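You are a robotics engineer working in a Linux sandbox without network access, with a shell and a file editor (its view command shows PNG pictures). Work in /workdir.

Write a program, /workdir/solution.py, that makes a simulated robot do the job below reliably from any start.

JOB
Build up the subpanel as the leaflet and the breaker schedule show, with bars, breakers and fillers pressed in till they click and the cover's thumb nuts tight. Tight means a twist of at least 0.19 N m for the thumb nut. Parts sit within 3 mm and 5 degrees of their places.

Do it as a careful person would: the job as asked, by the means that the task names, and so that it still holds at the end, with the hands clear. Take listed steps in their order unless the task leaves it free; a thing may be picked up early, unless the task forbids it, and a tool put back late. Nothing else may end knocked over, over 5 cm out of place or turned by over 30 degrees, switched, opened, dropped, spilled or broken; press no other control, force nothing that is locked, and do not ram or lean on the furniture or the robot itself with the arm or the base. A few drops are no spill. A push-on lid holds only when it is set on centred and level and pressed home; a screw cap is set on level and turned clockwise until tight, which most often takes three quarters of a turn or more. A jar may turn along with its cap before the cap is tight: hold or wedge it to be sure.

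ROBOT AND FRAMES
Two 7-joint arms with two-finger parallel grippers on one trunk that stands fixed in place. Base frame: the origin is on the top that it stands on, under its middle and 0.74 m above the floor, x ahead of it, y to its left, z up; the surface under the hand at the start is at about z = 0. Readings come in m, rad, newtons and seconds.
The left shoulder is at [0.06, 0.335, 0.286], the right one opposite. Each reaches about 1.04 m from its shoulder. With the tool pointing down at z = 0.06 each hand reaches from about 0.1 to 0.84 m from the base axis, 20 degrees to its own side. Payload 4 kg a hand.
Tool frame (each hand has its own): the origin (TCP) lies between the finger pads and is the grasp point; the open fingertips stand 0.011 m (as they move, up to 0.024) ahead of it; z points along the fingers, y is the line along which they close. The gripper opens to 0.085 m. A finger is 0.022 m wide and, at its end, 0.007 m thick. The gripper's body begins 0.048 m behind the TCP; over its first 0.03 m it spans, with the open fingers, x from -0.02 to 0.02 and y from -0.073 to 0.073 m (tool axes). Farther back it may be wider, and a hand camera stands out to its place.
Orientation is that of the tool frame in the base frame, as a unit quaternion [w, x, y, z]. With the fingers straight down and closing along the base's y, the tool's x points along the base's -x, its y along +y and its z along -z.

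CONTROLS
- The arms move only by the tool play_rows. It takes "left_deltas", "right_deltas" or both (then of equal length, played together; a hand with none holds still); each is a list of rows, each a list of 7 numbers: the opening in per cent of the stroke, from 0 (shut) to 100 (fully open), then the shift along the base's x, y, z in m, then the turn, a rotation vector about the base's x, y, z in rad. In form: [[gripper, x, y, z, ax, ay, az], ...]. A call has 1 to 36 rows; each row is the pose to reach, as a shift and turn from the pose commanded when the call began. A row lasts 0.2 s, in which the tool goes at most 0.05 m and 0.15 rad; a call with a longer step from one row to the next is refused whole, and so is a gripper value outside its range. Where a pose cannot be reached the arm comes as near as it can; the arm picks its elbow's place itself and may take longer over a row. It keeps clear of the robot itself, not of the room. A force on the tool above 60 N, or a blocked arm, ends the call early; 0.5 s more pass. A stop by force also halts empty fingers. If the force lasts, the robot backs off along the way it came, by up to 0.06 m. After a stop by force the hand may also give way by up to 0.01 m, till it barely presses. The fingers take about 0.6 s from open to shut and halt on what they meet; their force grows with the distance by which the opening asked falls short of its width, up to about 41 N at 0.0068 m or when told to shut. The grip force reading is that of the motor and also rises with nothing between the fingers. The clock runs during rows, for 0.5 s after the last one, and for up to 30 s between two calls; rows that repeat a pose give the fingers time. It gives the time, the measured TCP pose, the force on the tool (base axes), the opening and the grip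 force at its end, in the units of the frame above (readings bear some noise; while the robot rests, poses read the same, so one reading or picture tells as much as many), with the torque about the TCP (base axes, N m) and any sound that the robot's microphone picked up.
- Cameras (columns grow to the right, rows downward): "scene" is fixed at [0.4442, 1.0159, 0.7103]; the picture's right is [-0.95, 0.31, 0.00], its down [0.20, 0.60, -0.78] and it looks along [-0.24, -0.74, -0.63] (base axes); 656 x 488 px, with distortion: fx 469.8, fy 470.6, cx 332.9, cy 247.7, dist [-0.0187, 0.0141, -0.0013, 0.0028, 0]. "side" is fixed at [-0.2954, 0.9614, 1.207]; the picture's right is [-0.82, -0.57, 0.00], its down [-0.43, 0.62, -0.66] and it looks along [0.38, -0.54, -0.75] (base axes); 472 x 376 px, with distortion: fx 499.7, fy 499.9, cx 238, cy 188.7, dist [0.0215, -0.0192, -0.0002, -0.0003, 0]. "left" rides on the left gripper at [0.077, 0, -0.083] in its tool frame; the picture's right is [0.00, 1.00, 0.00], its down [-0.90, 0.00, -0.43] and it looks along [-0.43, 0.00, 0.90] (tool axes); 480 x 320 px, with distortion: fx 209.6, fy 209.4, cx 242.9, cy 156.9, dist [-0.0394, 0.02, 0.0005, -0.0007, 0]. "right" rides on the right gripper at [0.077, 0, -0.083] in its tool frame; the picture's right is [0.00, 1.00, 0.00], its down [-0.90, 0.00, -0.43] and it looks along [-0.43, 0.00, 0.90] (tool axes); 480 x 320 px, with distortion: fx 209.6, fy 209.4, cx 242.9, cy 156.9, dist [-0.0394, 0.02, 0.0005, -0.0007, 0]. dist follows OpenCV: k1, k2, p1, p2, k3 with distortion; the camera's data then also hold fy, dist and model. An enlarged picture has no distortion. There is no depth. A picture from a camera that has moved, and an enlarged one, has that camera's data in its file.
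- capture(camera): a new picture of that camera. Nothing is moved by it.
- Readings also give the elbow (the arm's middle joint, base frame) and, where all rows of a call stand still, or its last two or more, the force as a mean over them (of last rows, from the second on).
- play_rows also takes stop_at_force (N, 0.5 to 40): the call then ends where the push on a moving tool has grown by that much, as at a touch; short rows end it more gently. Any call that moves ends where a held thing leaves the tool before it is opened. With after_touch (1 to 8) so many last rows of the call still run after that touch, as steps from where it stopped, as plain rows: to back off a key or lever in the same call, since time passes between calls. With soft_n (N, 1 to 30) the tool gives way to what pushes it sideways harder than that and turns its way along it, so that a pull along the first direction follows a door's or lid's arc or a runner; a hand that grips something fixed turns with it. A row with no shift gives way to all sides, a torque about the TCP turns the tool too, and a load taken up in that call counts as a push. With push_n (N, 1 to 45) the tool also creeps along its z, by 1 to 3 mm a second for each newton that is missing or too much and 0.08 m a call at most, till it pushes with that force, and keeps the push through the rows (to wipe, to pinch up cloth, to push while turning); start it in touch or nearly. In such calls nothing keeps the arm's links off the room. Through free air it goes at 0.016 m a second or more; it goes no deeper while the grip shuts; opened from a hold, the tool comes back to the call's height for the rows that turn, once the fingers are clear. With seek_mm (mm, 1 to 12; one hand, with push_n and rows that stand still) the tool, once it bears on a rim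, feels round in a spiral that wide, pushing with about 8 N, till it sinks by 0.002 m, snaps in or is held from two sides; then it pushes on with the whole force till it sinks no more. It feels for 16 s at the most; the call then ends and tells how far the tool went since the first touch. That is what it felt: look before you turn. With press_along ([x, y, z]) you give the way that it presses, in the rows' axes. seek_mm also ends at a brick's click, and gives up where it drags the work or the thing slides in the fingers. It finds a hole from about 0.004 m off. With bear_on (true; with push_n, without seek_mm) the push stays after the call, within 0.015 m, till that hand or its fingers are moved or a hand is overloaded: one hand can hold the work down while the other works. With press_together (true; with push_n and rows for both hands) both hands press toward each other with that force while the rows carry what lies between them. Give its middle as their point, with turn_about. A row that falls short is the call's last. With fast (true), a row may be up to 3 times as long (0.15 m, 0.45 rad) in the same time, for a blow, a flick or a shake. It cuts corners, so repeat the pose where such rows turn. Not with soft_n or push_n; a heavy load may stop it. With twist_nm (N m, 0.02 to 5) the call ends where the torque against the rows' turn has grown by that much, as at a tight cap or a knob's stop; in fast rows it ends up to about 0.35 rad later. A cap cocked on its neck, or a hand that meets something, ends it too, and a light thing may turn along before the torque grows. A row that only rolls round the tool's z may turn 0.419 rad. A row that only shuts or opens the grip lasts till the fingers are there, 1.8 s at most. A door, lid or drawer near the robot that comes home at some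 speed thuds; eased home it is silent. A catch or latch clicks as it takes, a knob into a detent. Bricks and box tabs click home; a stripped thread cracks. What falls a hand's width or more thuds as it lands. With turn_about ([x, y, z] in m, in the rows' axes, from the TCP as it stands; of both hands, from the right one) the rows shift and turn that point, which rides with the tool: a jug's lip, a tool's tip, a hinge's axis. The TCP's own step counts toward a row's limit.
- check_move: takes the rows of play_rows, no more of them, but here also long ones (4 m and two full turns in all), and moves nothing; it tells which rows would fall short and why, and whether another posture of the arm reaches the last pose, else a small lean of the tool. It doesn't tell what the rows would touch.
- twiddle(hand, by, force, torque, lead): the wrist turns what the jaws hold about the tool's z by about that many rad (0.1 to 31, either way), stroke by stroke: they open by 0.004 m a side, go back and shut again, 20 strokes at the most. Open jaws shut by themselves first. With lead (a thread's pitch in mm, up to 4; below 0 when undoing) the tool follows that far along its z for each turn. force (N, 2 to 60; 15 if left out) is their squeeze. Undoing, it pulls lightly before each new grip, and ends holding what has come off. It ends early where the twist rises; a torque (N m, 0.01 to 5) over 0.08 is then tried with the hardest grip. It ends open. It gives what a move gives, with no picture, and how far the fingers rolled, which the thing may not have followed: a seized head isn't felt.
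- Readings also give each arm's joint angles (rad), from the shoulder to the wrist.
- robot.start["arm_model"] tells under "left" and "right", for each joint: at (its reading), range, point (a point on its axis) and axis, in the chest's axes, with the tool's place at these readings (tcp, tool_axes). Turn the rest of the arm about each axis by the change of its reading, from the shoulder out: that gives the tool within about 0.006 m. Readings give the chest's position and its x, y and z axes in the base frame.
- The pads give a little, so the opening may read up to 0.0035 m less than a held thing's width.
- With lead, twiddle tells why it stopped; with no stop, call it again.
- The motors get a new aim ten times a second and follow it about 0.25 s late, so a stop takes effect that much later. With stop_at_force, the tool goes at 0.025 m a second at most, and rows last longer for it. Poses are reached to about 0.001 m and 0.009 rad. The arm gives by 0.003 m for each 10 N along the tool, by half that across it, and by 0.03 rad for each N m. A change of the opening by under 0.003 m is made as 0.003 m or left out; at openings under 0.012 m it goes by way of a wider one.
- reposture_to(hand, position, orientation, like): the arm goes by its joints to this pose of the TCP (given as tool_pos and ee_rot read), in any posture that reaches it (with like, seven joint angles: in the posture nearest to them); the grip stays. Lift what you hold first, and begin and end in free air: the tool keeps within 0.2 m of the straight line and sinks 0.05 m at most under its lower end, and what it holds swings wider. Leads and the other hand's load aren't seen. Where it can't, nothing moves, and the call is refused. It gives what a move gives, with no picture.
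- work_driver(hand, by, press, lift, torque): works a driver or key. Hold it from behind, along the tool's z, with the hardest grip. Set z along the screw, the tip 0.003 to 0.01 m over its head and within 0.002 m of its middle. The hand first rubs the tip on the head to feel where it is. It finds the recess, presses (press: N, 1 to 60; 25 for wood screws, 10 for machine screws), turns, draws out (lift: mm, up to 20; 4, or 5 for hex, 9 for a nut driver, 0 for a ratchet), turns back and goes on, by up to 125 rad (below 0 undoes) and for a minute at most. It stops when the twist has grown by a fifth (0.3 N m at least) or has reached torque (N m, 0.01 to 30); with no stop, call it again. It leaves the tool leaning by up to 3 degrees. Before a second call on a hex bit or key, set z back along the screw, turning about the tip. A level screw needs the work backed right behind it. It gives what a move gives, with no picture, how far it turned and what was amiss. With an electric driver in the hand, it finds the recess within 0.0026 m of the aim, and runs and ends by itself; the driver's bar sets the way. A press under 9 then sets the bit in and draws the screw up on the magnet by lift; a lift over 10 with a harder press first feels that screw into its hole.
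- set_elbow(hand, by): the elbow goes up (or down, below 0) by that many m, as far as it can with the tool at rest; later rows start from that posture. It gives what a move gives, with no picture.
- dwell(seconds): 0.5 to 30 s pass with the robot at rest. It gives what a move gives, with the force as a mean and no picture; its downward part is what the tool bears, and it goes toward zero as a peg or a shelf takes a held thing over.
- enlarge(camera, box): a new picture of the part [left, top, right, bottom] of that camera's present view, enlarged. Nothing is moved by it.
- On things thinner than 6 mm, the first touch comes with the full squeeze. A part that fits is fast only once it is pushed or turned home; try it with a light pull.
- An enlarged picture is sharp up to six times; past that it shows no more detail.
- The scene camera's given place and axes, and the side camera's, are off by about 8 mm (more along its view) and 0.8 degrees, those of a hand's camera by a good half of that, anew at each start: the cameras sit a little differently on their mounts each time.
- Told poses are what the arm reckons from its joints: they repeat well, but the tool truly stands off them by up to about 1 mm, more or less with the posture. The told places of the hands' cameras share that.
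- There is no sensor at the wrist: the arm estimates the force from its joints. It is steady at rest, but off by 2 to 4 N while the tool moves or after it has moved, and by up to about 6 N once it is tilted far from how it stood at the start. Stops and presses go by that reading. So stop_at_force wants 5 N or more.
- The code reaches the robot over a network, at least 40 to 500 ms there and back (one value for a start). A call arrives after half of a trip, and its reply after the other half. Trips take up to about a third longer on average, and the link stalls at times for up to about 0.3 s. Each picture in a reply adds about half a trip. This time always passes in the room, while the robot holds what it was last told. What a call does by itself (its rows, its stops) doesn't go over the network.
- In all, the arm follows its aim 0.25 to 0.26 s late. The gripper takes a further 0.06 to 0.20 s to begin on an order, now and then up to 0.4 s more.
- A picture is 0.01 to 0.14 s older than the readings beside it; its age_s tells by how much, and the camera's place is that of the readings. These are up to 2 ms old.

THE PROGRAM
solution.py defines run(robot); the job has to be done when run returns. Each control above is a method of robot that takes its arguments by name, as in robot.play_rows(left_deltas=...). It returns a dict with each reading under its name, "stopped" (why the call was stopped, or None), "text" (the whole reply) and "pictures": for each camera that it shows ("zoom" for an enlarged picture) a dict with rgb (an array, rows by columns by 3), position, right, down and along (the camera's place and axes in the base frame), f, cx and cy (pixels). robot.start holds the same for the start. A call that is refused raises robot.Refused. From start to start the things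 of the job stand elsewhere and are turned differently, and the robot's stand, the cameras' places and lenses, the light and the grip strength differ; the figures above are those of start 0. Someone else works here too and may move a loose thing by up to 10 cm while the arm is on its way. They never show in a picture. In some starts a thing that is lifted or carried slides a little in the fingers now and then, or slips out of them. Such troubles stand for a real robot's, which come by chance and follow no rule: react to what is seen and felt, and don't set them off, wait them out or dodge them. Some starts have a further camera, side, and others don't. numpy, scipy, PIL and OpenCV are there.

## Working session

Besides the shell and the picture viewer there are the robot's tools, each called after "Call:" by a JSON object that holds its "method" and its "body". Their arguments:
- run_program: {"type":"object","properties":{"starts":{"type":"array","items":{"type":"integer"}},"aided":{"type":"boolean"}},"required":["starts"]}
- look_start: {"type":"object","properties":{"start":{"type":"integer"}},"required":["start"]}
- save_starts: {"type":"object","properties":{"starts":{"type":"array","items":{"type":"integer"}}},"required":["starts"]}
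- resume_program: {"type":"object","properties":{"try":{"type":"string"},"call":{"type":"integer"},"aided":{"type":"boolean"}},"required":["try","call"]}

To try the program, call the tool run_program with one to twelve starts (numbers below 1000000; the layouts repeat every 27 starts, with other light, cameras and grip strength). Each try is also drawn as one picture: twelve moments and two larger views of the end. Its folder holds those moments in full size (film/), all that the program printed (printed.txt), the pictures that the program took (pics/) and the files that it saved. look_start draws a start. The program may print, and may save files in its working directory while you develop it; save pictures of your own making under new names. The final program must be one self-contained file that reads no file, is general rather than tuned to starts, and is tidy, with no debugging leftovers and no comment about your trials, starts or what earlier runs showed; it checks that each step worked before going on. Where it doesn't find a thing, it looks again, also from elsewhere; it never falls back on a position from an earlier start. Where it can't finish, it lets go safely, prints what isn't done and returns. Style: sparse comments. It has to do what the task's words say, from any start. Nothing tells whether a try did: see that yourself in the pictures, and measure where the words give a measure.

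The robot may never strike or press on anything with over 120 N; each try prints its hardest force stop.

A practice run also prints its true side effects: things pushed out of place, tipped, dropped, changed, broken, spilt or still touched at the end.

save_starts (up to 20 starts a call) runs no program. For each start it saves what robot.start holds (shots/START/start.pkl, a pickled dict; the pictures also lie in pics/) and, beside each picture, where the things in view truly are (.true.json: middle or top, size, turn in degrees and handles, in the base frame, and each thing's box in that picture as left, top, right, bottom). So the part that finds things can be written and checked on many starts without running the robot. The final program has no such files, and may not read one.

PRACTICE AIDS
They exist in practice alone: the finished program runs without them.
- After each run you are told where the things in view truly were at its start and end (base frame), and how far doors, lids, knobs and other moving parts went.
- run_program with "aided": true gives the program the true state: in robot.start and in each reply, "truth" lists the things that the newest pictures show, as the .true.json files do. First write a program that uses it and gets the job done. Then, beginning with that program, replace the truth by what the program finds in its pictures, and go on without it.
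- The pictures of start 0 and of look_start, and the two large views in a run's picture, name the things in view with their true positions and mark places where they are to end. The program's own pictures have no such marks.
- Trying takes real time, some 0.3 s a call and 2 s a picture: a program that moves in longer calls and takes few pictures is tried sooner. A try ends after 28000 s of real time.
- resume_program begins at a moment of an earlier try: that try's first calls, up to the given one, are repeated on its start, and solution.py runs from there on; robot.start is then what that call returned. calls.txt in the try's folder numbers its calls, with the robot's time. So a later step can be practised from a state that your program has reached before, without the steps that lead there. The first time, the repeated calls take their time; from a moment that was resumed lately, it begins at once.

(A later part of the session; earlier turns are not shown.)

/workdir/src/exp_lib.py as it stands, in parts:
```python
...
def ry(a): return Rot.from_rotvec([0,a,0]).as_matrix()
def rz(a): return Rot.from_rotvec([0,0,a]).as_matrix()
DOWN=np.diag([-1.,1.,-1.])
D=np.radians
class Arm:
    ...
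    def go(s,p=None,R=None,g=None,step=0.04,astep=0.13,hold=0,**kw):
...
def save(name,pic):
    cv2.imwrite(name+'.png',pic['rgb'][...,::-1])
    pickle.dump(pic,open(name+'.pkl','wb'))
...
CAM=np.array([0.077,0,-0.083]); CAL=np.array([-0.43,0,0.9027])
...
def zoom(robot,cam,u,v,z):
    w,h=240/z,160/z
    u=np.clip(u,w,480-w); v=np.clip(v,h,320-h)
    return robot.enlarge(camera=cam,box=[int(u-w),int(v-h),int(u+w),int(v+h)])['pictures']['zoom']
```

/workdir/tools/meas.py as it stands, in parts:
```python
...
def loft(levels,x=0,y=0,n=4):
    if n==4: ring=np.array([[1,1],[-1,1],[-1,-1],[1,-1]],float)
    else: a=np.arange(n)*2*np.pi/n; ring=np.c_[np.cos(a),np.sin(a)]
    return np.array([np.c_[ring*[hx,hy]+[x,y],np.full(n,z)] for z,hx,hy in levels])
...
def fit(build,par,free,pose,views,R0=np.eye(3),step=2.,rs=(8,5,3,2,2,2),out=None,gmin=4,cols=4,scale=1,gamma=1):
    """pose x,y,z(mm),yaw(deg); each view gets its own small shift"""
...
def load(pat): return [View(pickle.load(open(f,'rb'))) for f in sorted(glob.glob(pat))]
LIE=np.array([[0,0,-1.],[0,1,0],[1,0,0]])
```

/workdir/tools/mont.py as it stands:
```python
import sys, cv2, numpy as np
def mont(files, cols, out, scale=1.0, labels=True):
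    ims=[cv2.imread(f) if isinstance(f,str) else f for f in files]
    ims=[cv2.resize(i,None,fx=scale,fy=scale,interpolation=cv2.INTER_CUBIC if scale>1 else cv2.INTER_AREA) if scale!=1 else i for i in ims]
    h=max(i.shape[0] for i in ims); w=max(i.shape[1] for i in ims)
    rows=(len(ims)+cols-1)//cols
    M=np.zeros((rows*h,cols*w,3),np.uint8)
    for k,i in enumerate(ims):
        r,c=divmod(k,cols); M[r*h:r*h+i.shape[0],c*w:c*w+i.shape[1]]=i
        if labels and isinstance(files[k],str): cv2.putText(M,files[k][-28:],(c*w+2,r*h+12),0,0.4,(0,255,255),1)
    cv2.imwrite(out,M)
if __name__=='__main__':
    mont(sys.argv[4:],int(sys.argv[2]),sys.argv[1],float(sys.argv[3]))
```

View /workdir/v/c.png

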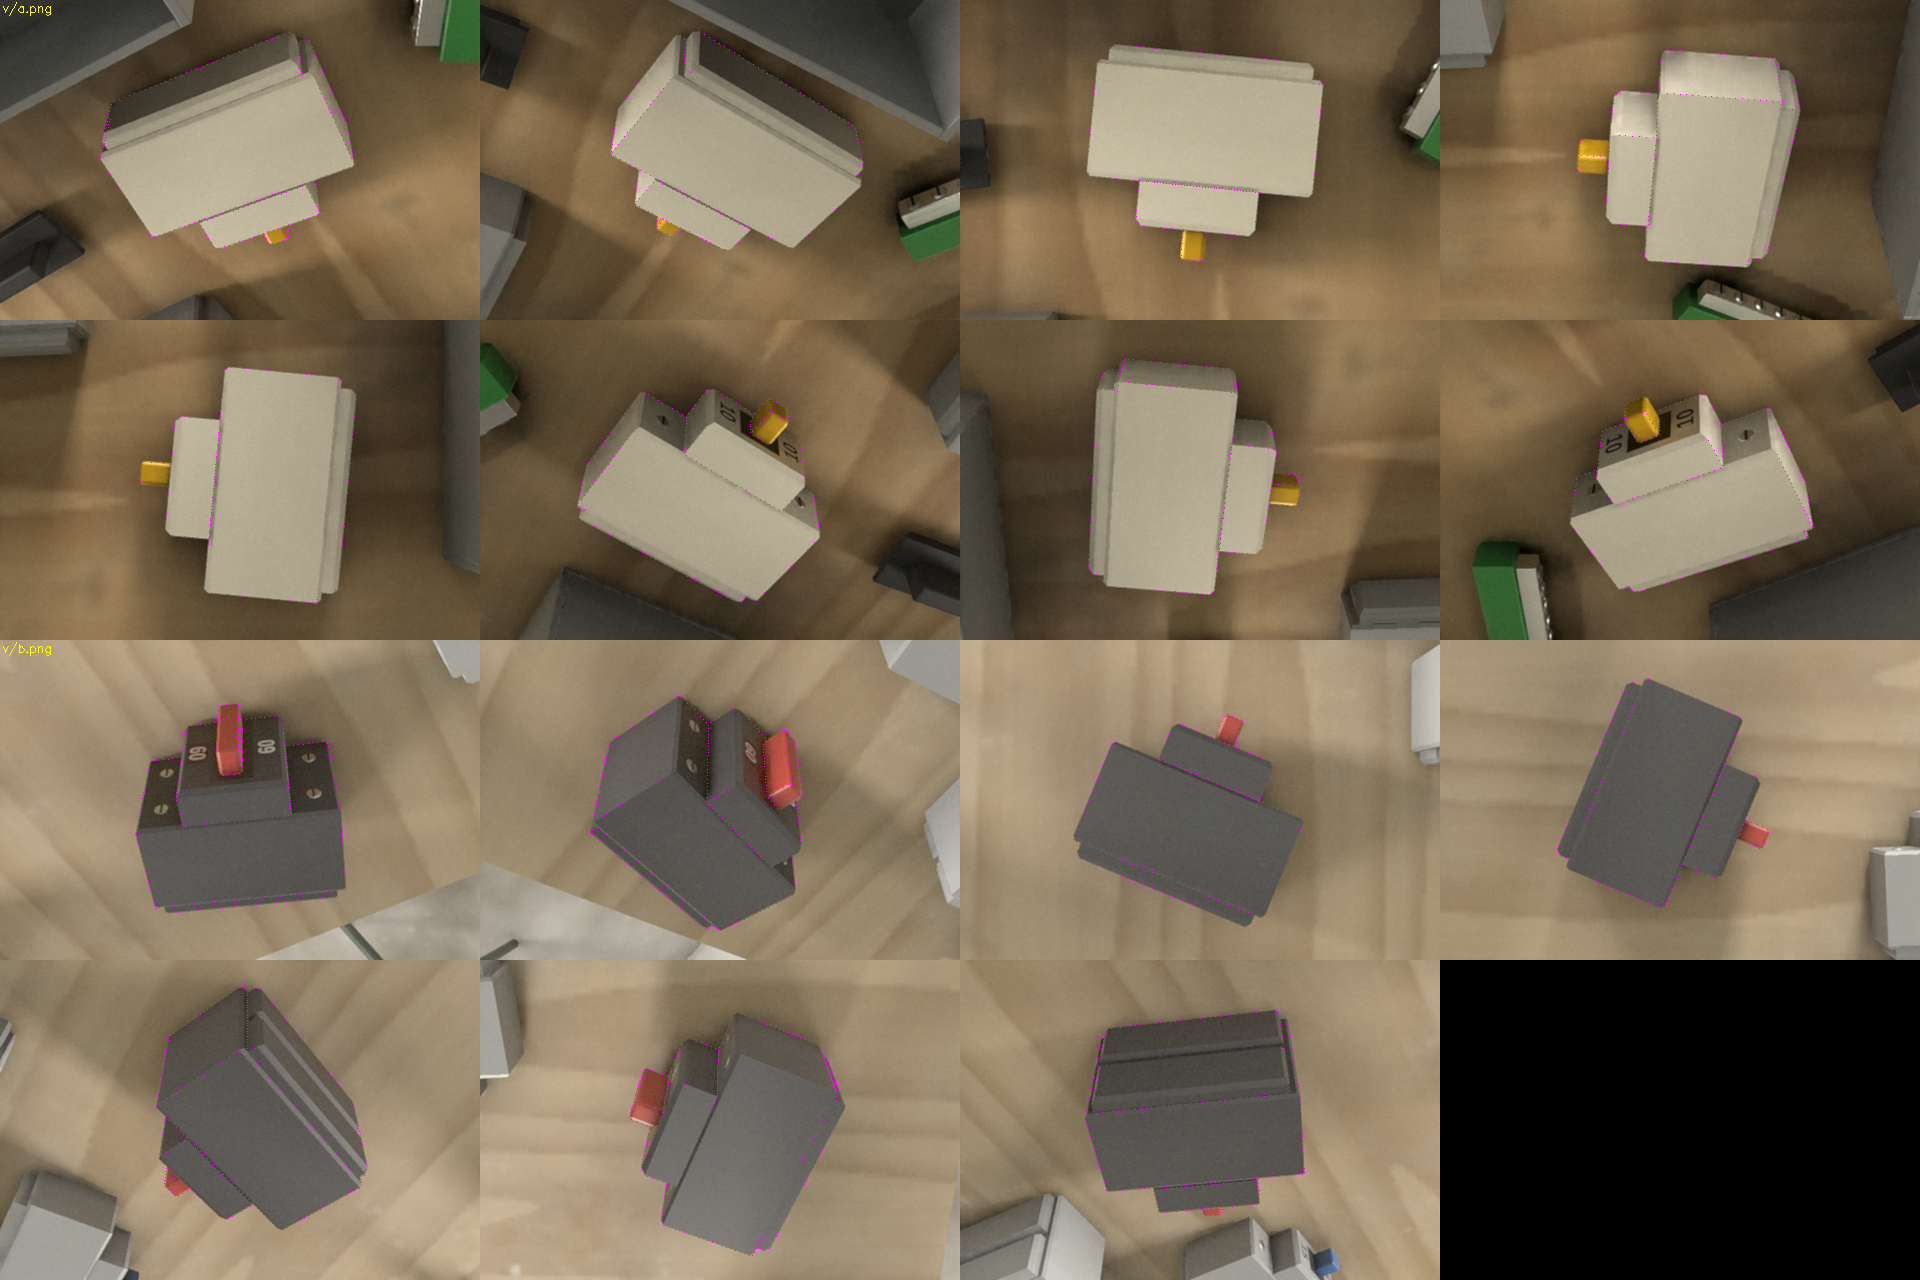

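```bash
cd /workdir; cat > /tmp/m2.py <<'E'
exec(open('/workdir/tools/meas.py').read())
R='/workdir/runs/006_start0/'
def ent(p):
    g=p.get
    S=[]
    for s in(-1,1):
        V=loft([(0,g('x0'),1),(g('zc'),g('x'),1),(g('h'),g('x'),1)])
        for l in range(3):
            inner=g('gy0') if l==0 else g('gy')
            V[l,:,1]=np.where(V[l,:,1]>0,g('y'),inner) if s>0 else np.where(V[l,:,1]>0,-inner,-g('y'))
        S.append(V)
    S.append(loft([(g('zb'),g('cx0'),g('gy')+.01),(g('zb')+3,g('cx'),g('gy')+.01),(g('h'),g('cx'),g('gy')+.01)]))
    return S
par=dict(x0=18.9,x=19,zc=3,h=34,y=6,gy=2,gy0=3,cx=15.5,cx0=15,zb=4)
fit(ent,par,list(par),[360,561,0,-59],load(R+'Lent*.pkl'),step=1,out='/workdir/v/a.png',gamma=0.5,gmin=2.5,rs=(14,8,5,3,2,2))
def fil(p):
    g=p.get
    return [loft([(g('z0'),g('fx')-g('fc'),g('fy')-g('fc')),(g('z0')+g('fc'),g('fx'),g('fy')),(g('z1')+.01,g('fx'),g('fy'))]),
      loft([(g('z1'),g('px'),g('py')),(g('z2'),g('px'),g('py'))]),loft([(g('z2')-.01,g('hx'),g('hy')),(23,g('hx'),g('hy'))])]
par=dict(z0=0,fx=11,fy=20,fc=1.5,z1=5,z2=7,px=12.4,py=24,hx=3.5,hy=15)
fit(fil,par,list(par),[297,-87,0,96],load(R+'Rfil*.pkl'),step=1,out='/workdir/v/b.png',gamma=0.5,gmin=2.5,rs=(14,8,5,3,2,2))
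def bar(p):
    g=p.get
    return [loft([(0,g('x')-g('c'),g('y')-g('c')),(g('c'),g('x'),g('y')),(g('z1'),g('x'),g('y'))]),loft([(g('z1')-.01,g('rx'),g('ry')),(g('z2'),g('rx'),g('ry'))])]
par=dict(x=7,y=50,c=1.5,z1=14,rx=5,ry=46,z2=23)
c=np.array([119,215,7])-rz(D(105))@LIE@[0,0,12]
fit(bar,par,list(par),[*c,105],load(R+'Lnb*.pkl'),LIE,out='/workdir/v/c.png',gamma=0.7)
c=np.array([501,-40,7])-rz(D(150))@LIE@[0,0,12]
fit(bar,par,list(par),[*c,150],load(R+'Rgb*.pkl'),LIE)
def nut(p):
    g=p.get
    return [loft([(g('z0'),g('r'),g('r')),(g('z1'),g('r'),g('r'))],n=48)]
par=dict(z0=4,z1=15,r=13)
fit(nut,par,['z0','r'],[168,-25,0,0],load(R+'Rnut*.pkl'),out='/workdir/v/d.png',gamma=0.7,gmin=2.5,cols=4)
E
time python3 /tmp/m2.py; python3 tools/mont.py v/e.png 1 1 v/a.png v/b.png;  python3 tools/mont.py v/f.png 1 1 v/c.png v/d.png
```

```text
pose [359.08 560.87  -0.4  -58.91] x0=18.03(0.06) x=19.03(0.02) zc=4.07(0.19) h=33.58(0.06) y=6.62(0.01) gy=2.06(0.01) gy0=4.17(0.12) cx=15.05(0.03) cx0=14.31(1.01) zb=4.42(1.48)
pose [297.18 -85.76  -0.51  96.35] z0=0.92(1.30) fx=12.03(0.18) fy=19.91(0.18) fc=2.42(1.30) z1=3.67(0.06) z2=8.67(0.05) px=12.23(0.01) py=23.59(0.02) hx=3.95(0.02) hy=14.71(0.03)
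pose [114.48 226.77   6.42 105.52] x=6.73(0.36) y=50.22(0.13) c=3.16(0.37) z1=15.12(0.25) rx=5.56(0.08) ry=48.55(0.17) z2=23.99(0.07)
pose [491.07 -33.11   7.57 150.49] x=6.12(0.10) y=49.79(0.11) c=1.98(0.20) z1=7.94(0.08) rx=5.52(0.10) ry=50.02(0.10) z2=23.88(0.07)
pose [168.24 -24.74   0.23 -69.05] z0=5.22(0.15) r=12.45(0.03)
real	0m3.766s
user	0m5.544s
sys	0m0.120s
```

View /workdir/v/e.png

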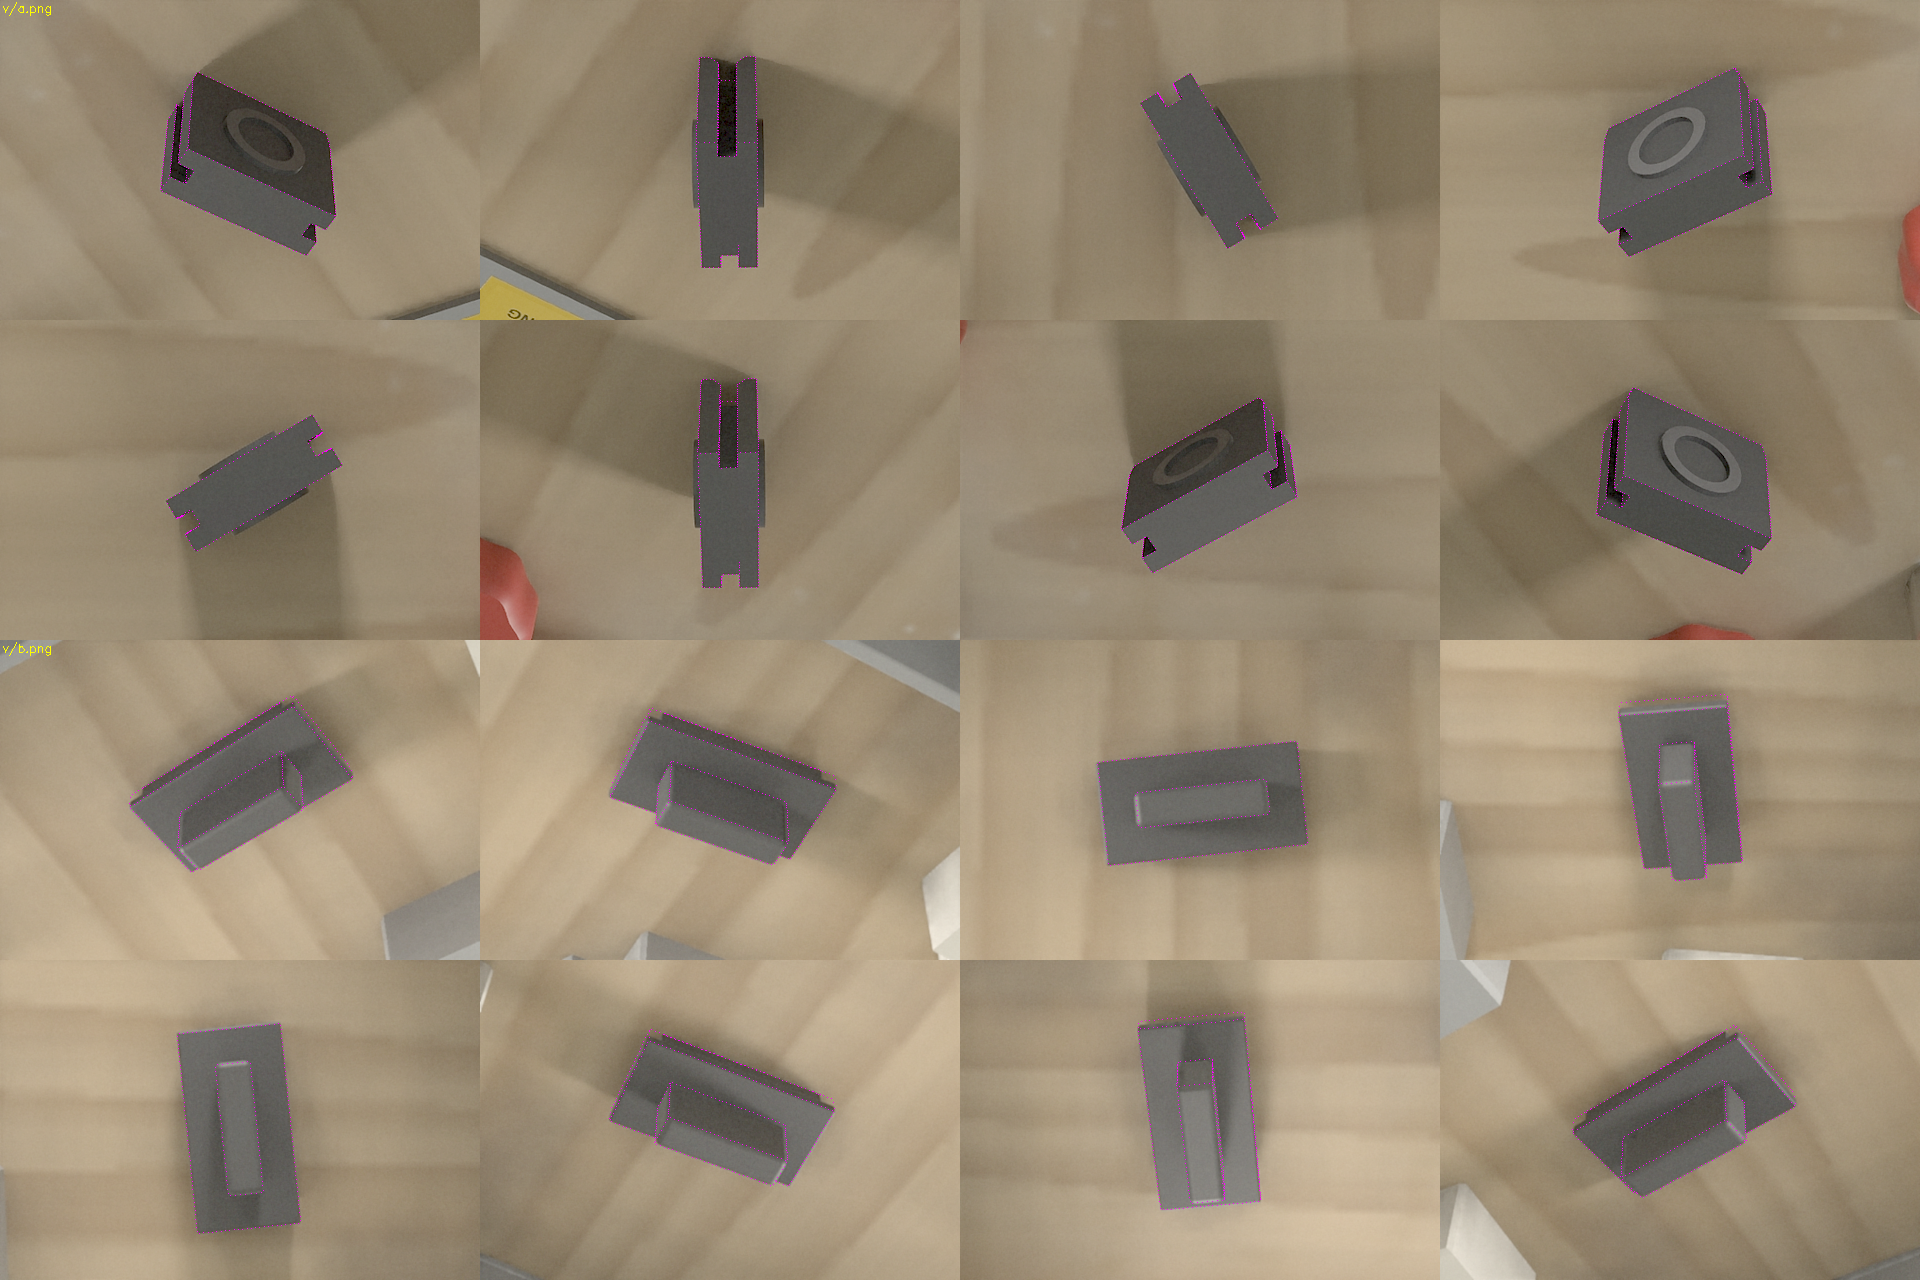

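```bash
cd /workdir; cat > /tmp/m3.py <<'E'
exec(open('/workdir/tools/meas.py').read())
R='/workdir/runs/006_start0/'
def fil(p):
    g=p.get
    return [loft([(g('z0'),g('fx')-g('fc'),g('fy')-g('fc')),(g('z0')+g('fc'),g('fx'),g('fy')),(g('z1')+.01,g('fx'),g('fy'))]),
      loft([(g('z1'),g('px'),g('py')),(g('z2'),g('px'),g('py'))]),loft([(g('z2')-.01,g('hx'),g('hy')),(g('z3'),g('hx'),g('hy'))])]
par=dict(z0=0,fx=12,fy=20,fc=1.5,z1=6.5,z2=8.5,px=12.3,py=23.6,hx=3.9,hy=14.7,z3=22.7)
fit(fil,par,list(par),[297.18,-85.76,-0.3,96.35],load(R+'Rfil*.pkl'),step=1,out='/workdir/v/a.png',gamma=0.5,gmin=2.5,rs=(3,3,2,2,2))
def bar(p):
    g=p.get
    return [loft([(0,g('x')-g('c'),g('y')-g('c')),(g('c'),g('x'),g('y')),(g('z1'),g('x'),g('y'))]),loft([(g('z1')-.01,g('rx'),g('ry')),(g('z2'),g('rx'),g('ry'))])]
par=dict(x=7,y=50,c=2,z1=14,rx=4.5,ry=46,z2=23)
fit(bar,par,list(par),[114.48,226.77,7,105.52],load(R+'Lnb*.pkl'),LIE,out='/workdir/v/b.png',gamma=0.7,rs=(4,3,2,2))
c=np.array([501,-40,7])-rz(D(-30))@LIE@[0,0,12]
fit(bar,par,list(par),[*c,-29.5],load(R+'Rgb*.pkl'),LIE)
c=np.array([501,-40,7])-rz(D(150))@LIE@[0,0,12]
print(c)
def bx(x0,x1,y0,y1,z0,z1): return loft([(z0,(x1-x0)/2,(y1-y0)/2),(z1,(x1-x0)/2,(y1-y0)/2)],(x0+x1)/2,(y0+y1)/2)
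def cov(p):
    g=p.get; X,Y,t,wx,w0,w1=g('X'),g('Y'),g('t'),g('wx'),g('w0'),g('w1')
    return [bx(-X,-wx,-Y,Y,0,t),bx(wx,X,-Y,Y,0,t),bx(-wx-.01,wx+.01,-Y,-w1,0,t),bx(-wx-.01,wx+.01,w1,Y,0,t),bx(-wx-.01,wx+.01,-w0,w0,0,t),
       loft([(t-.01,g('r'),g('r')),(g('h'),g('r'),g('r'))],n=32),bx(-g('lx'),g('lx'),g('l0'),g('l1'),t-.01,t+.2)]+[loft([(t-.01,g('hr'),g('hr')),(t+.2,g('hr'),g('hr'))],s*g('hx'),n=16) for s in(-1,1)]
par=dict(X=132.5,Y=105,t=2.5,wx=77,w0=18,w1=60,r=11,h=31,lx=58,l0=-100,l1=-64,hr=4,hx=120)
fit(cov,par,list(par),[378,378,0,174],load(R+'Lcov*z1.5.pkl'),step=3,out='/workdir/v/c.png',gamma=0.7,rs=(6,4,3,2,2,2))
fit(cov,par,list(par),[378,378,0,174],load(R+'Lcov*.pkl'),step=3,rs=(6,4,3,2,2,2))
E
time python3 /tmp/m3.py; python3 tools/mont.py v/e.png 1 1 v/a.png v/b.png v/c.png
```

```text
pose [297.27 -85.75  -0.08  96.34] z0=0.50(1.38) fx=11.83(0.10) fy=20.27(0.07) fc=2.00(1.38) z1=6.50(0.98) z2=8.18(0.98) px=12.24(0.01) py=23.64(0.02) hx=3.95(0.02) hy=14.23(0.03) z3=22.52(0.98)
pose [115.49 227.05  11.86 105.52] x=4.21(0.21) y=49.63(0.11) c=6.13(0.18) z1=15.62(0.19) rx=0.01(0.08) ry=48.51(0.18) z2=23.98(0.06)
pose [512.   -44.95   7.38 -29.54] x=6.41(0.08) y=49.87(0.07) c=1.38(0.14) z1=16.38(0.07) rx=3.89(0.06) ry=45.85(0.07) z2=24.28(0.07)
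[490.61 -34.     7.  ]
pose [376.8  377.89   2.6  174.22] X=132.57(0.09) Y=104.99(0.08) t=-0.08(0.07) wx=77.20(0.07) w0=17.95(0.04) w1=60.17(0.06) r=11.55(0.08) h=26.86(0.21) lx=57.87(0.08) l0=-99.81(0.09) l1=-66.26(0.07) hr=3.77(0.06) hx=121.05(0.11)
pose [376.85 377.88   2.79 174.23] X=132.45(0.07) Y=104.89(0.06) t=-0.04(0.05) wx=77.13(0.06) w0=18.02(0.02) w1=60.03(0.03) r=11.87(0.02) h=26.62(0.08) lx=57.82(0.07) l0=-99.69(0.08) l1=-66.07(0.04) hr=3.77(0.06) hx=120.94(0.10)
real	0m9.572s
user	0m11.911s
sys	0m0.368s
```

View /workdir/v/e.png

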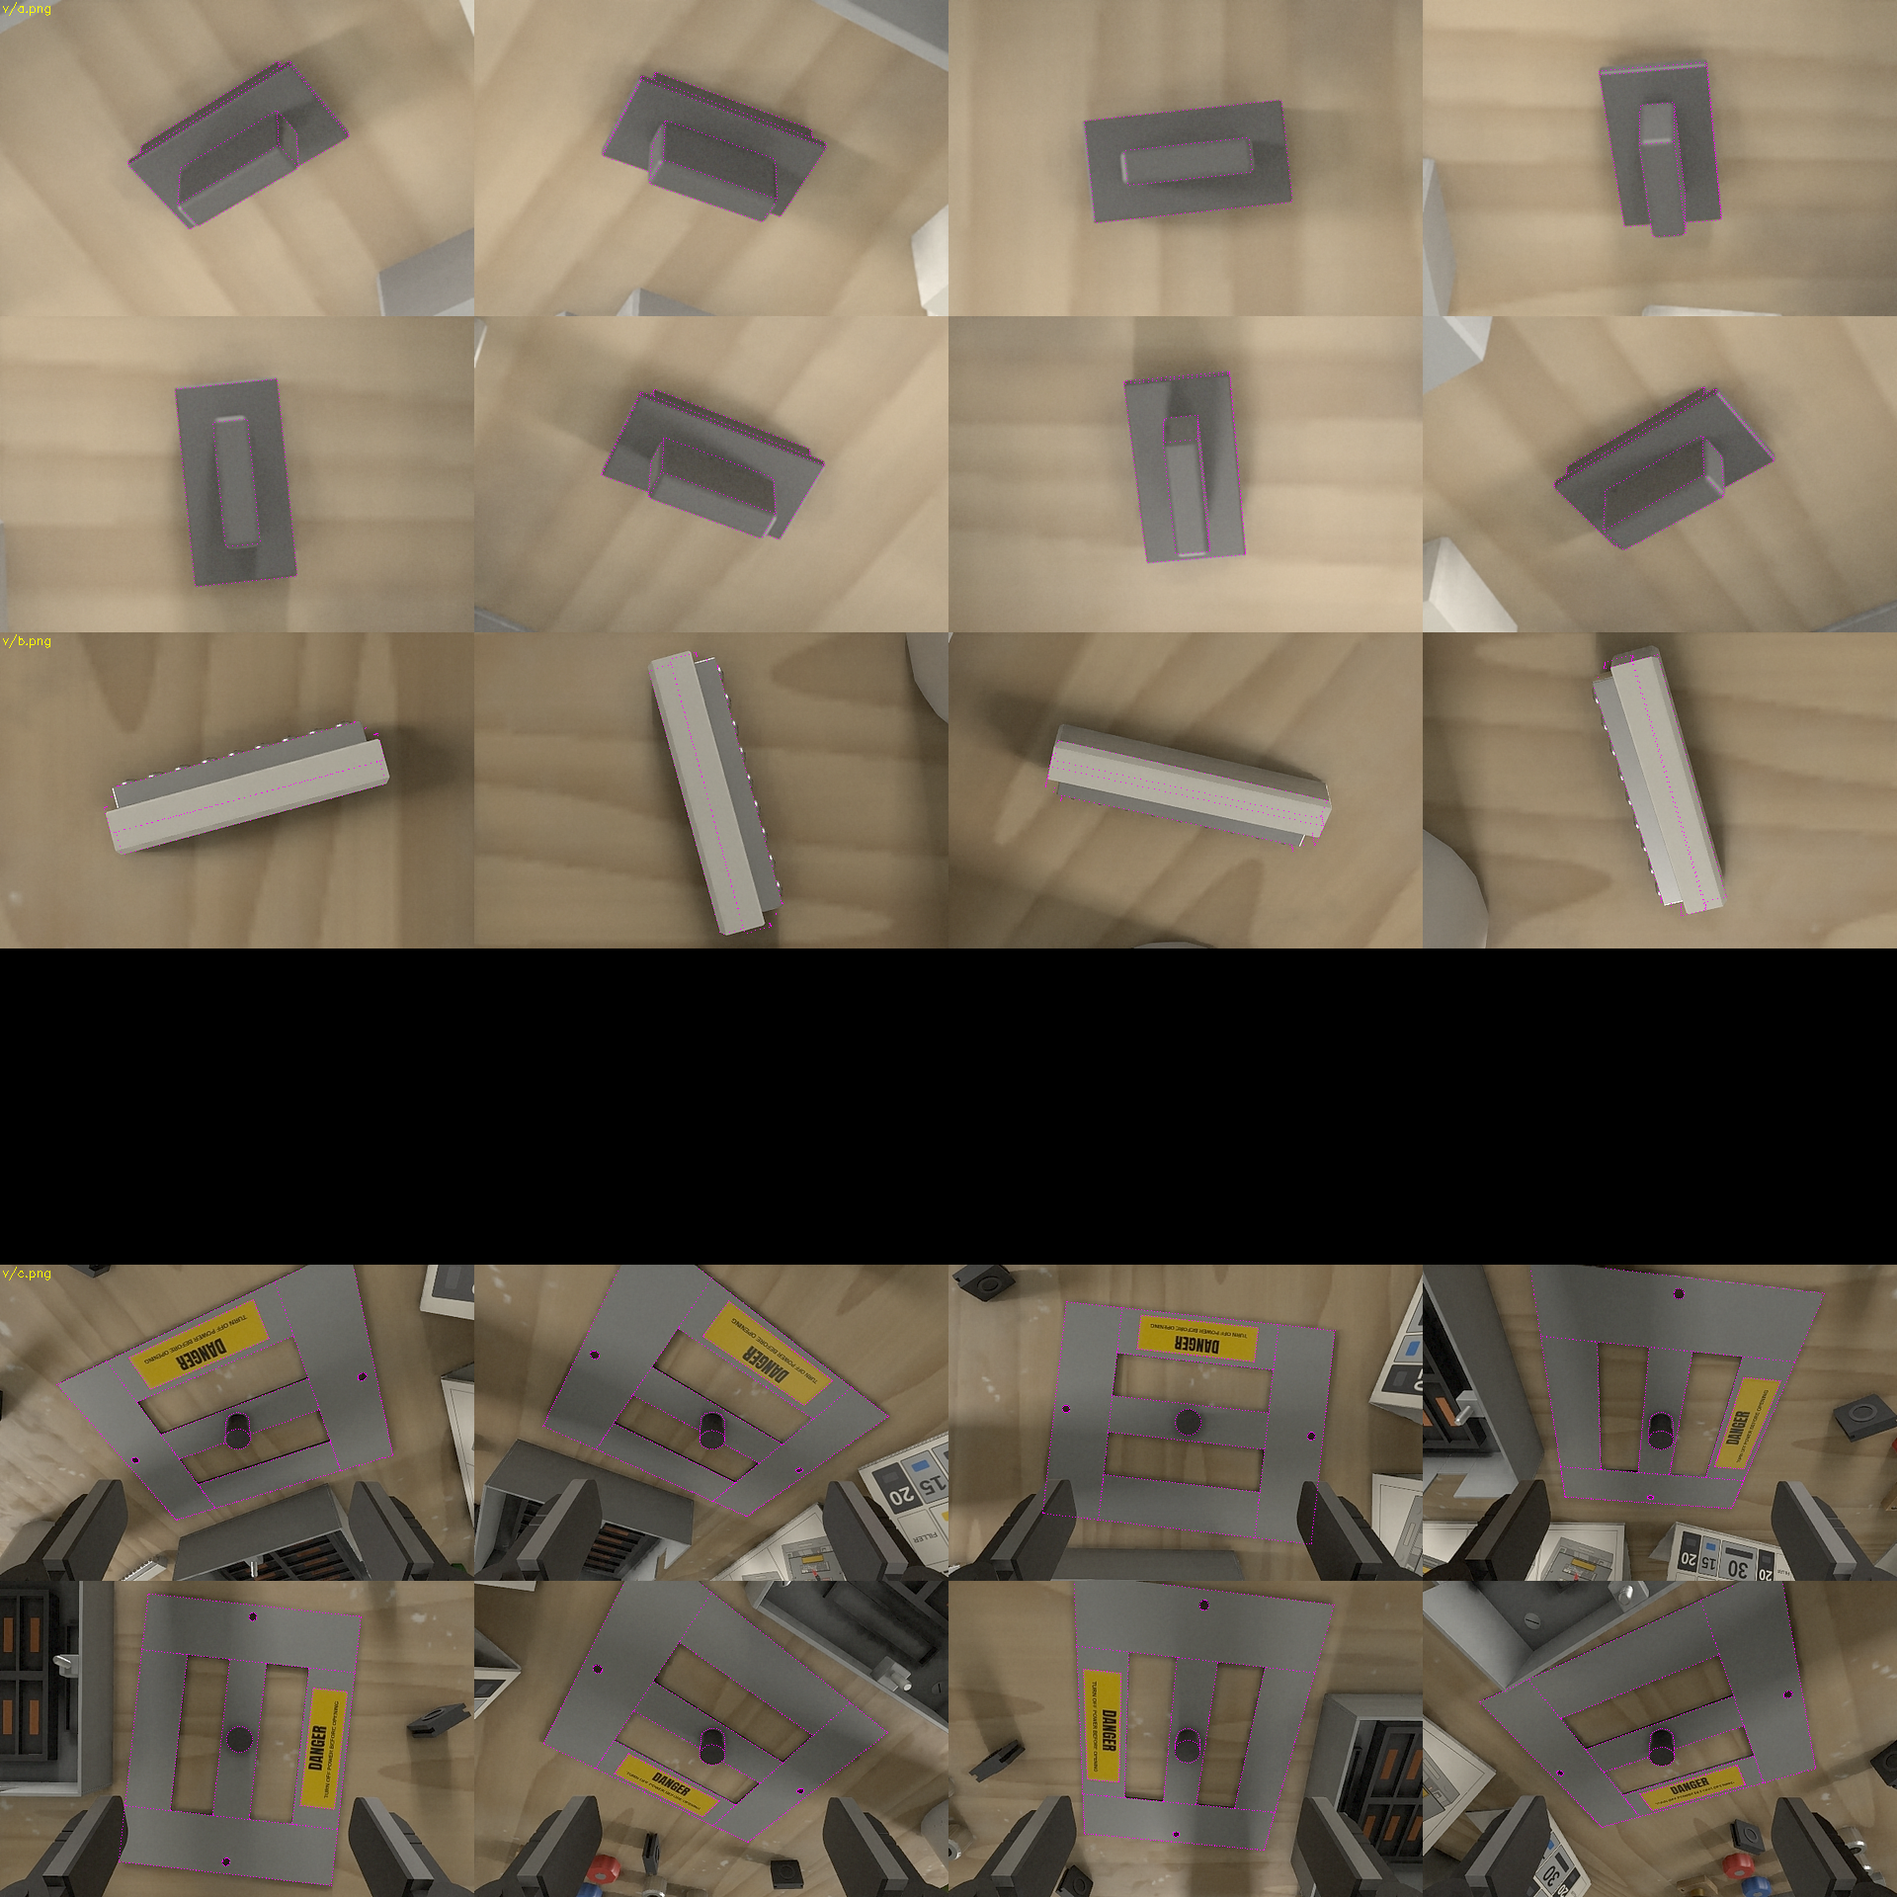

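```bash
cd /workdir; cat > /tmp/m4.py <<'E'
exec(open('/workdir/tools/meas.py').read())
R='/workdir/runs/006_start0/'
def bx(x0,x1,y0,y1,z0,z1): return loft([(z0,abs(x1-x0)/2,abs(y1-y0)/2),(z1,abs(x1-x0)/2,abs(y1-y0)/2)],(x0+x1)/2,(y0+y1)/2)
def box(p):
    g=p.get; X,Y,t,h,zf=g('X'),g('Y'),g('t'),g('h'),g('zf'); e=.01
    S=[bx(-X,X,-Y,Y,0,zf),bx(-X,X,-Y,-Y+t,zf-e,h),bx(-X,X,Y-t,Y,zf-e,g('zn')),bx(-g('n0'),g('n0'),Y-t,Y,g('zn')-e,h)]
    for s in(-1,1):
        S+=[bx(s*X,s*(X-t),-Y+t-e,Y-t+e,zf-e,h),bx(s*g('n1'),s*X,Y-t,Y,g('zn')-e,h),bx(s*g('bx'),s*(X-t+e),-g('by'),g('by'),g('bz0'),g('bz1')),
            loft([(g('bz1')-e,g('sr'),g('sr')),(g('sz'),g('sr'),g('sr'))],s*g('sx'),n=12)]
        S+=[bx(s*g('h0'),s*g('h1'),-g('hy1'),g('hy1'),zf-e,g('hz')),bx(s*g('h2'),s*g('h3'),-g('hy1'),g('hy1'),zf-e,g('hz'))]
        S+=[bx(s*g('h1'),s*g('h2'),k*g('hy0'),k*g('hy1'),zf-e,g('hz')) for k in(-1,1)]
        S+=[bx(-g('px'),g('px'),s*g('py0'),s*g('py'),g('zs')-.2-e,g('pz')),bx(s*g('px0'),s*g('px'),-g('py0'),g('py0'),g('zs')-.2-e,g('pz'))]
        S+=[bx((i-2.5)*25.4-g('cx'),(i-2.5)*25.4+g('cx'),s*39-g('cy'),s*39+g('cy'),g('zs')-.3,g('zs')) for i in range(6)]
    S+=[bx(-g('px'),g('px'),-g('py'),g('py'),zf-e,g('zs')-.2),bx(-g('px0'),g('px0'),-g('pm'),g('pm'),g('zs')-.3,g('pz'))]
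    return S
par=dict(X=132.5,Y=105,t=3,h=62,zf=4,zn=32,n0=35,n1=65,bx=113,by=8,bz0=50,bz1=62,sr=3,sz=78,sx=121,h0=88,h1=90.5,h2=105.5,h3=108,hy0=50.5,hy1=53,hz=11,px=79,px0=75,py=78,py0=74,pm=4,pz=20.5,zs=15,cx=4,cy=16)
V=load(R+'?box*z2.pkl')
par,x=fit(box,par,list(par),[319.9,120.8,0,-90],V,step=6,rs=(6,4,3,2))
V=load(R+'?box*z2.pkl')+load(R+'?box*z4.pkl')
par,x=fit(box,par,list(par),x[:4],V,step=6,out='/workdir/v/a.png',gamma=0.5,rs=(3,2,2),gmin=2)
im=cv2.imread('/workdir/v/a.png'); cv2.imwrite('/workdir/v/b.png',np.r_[im[:640],im[1280:1920]])
E
time python3 /tmp/m4.py
```

```text
pose [319.76 120.72   0.41 -89.93] X=132.24(0.05) Y=104.81(0.04) t=2.93(0.03) h=60.62(0.22) zf=3.06(0.22) zn=32.39(0.28) n0=34.50(0.09) n1=65.47(0.10) bx=113.89(0.11) by=7.94(0.08) bz0=48.97(0.31) bz1=61.08(0.25) sr=3.08(0.05) sz=74.93(0.25) sx=120.82(0.08) h0=90.32(0.06) h1=90.49(0.06) h2=105.13(0.06) h3=107.17(0.06) hy0=50.31(0.11) hy1=52.49(0.08) hz=8.35(0.22) px=79.48(0.05) px0=74.64(0.05) py=80.02(0.05) py0=73.83(0.04) pm=4.19(0.04) pz=19.41(0.21) zs=15.01(0.22) cx=4.24(0.02) cy=16.01(0.05)
pose [319.79 120.73   0.62 -89.93] X=132.26(0.04) Y=104.84(0.03) t=2.91(0.03) h=60.42(0.22) zf=2.66(0.21) zn=32.32(0.25) n0=34.55(0.08) n1=65.45(0.10) bx=113.93(0.10) by=7.94(0.08) bz0=48.72(0.31) bz1=60.94(0.25) sr=3.14(0.05) sz=74.49(0.25) sx=120.90(0.07) h0=90.40(0.03) h1=90.53(0.03) h2=105.24(0.04) h3=107.22(0.04) hy0=50.31(0.06) hy1=52.41(0.04) hz=8.42(0.21) px=79.47(0.03) px0=74.60(0.02) py=79.99(0.03) py0=73.86(0.02) pm=4.11(0.02) pz=19.34(0.21) zs=14.74(0.21) cx=4.15(0.01) cy=16.03(0.02)
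real	0m20.402s
user	0m21.166s
sys	0m0.851s
```

View /workdir/v/b.png

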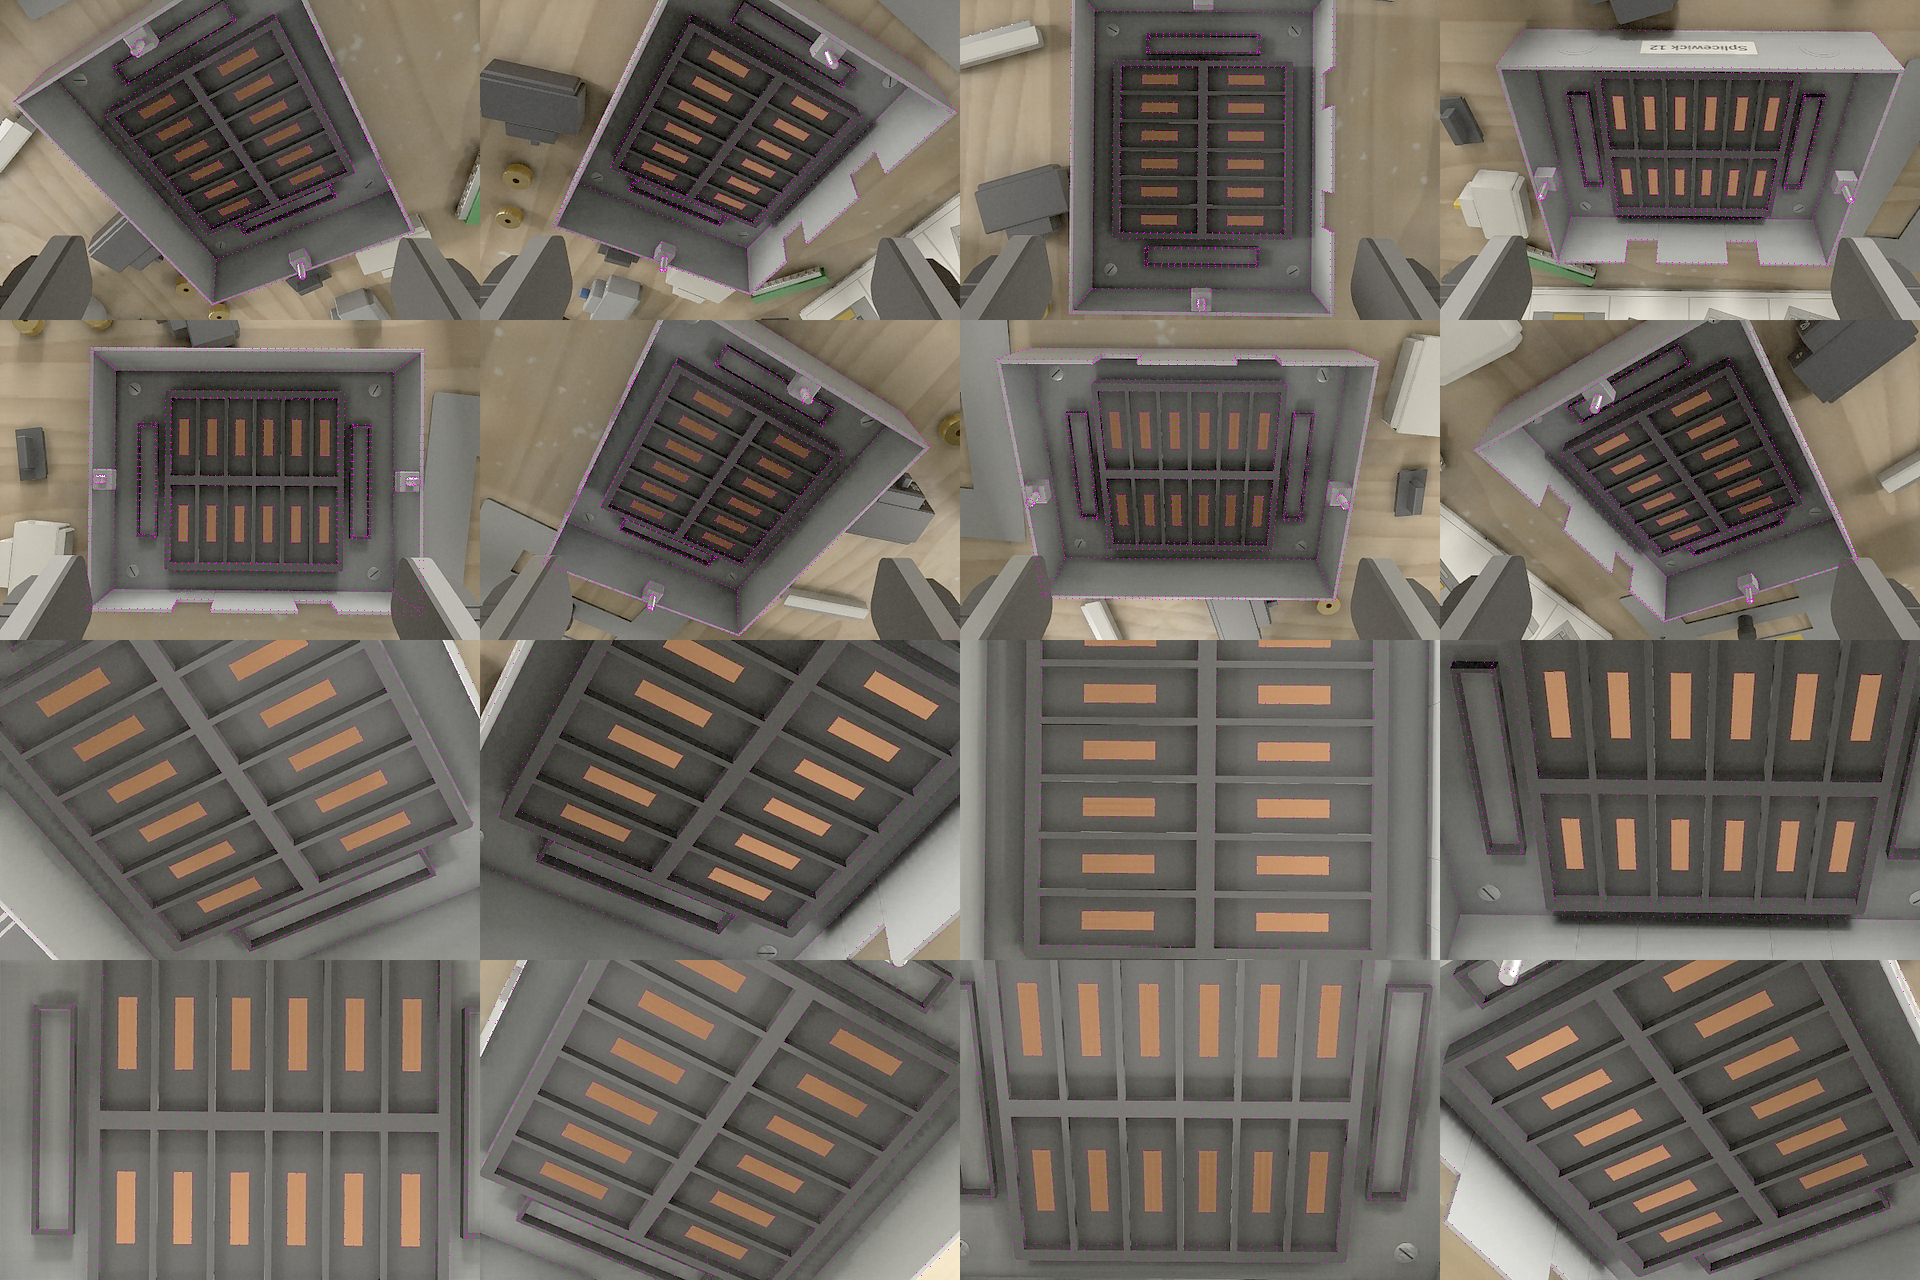

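```bash
cd /workdir; cat > src/e1.py <<'E'
def run(robot):
    L=Arm(robot,'left'); Rr=Arm(robot,'right')
    Rr.go([0.40,-0.22,0.22],DOWN)
    R=rz(D(-90))@ry(D(25.5-90))@DOWN
    tgt=np.array([0.40,-0.22,0.34])
    L.go([0.42,0.10,0.33],rz(D(-90))@DOWN)
    L.go(tgt-R@(CAM+0.40*CAL),R); print(L.mp,L.p,L.q)
    for yaw in(0,-90):
        for g in(100,50,30,16):
            Rr.go(R=rz(D(yaw))@DOWN,g=g,hold=4)
            for nm,(v,z) in dict(a=(157,1.5),b=(115,3.5)).items():
                pic=zoom(robot,'left',243,v,z); pic['hand']='left'; pic['other']=(Rr.mp,Rr.mR,Rr.w)
                save('g_%d_%d_%s'%(yaw,g,nm),pic)
            print(g,Rr.w)
    L.go([0.42,0.3,0.36],DOWN)
    Rr.go([0.40,-0.22,0.22],DOWN)
    Rr.go([0.42,-0.36,0.15],rz(D(-100))@DOWN)
    Rr.go([0.40,-0.37,0.05],rz(D(-90))@DOWN)
    for g in(0,20,47,70):
        Rr.go([0.40,-0.37,0.035],g=g,hold=3)
        r=Rr.go([0.40,-0.37,0.0],step=0.002,stop_at_force=6)
        print(g,Rr.w,Rr.mp,Rr.F,r['time_s'])
        r=robot.dwell(seconds=0.5); print('   ',r['right_tool_pos'],r['right_wrist_force'])
        if g==0: print(Rr.last['text'])
E
cat src/exp_lib.py src/kin0.py src/e1.py > solution.py
```

```text
(no output)
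```

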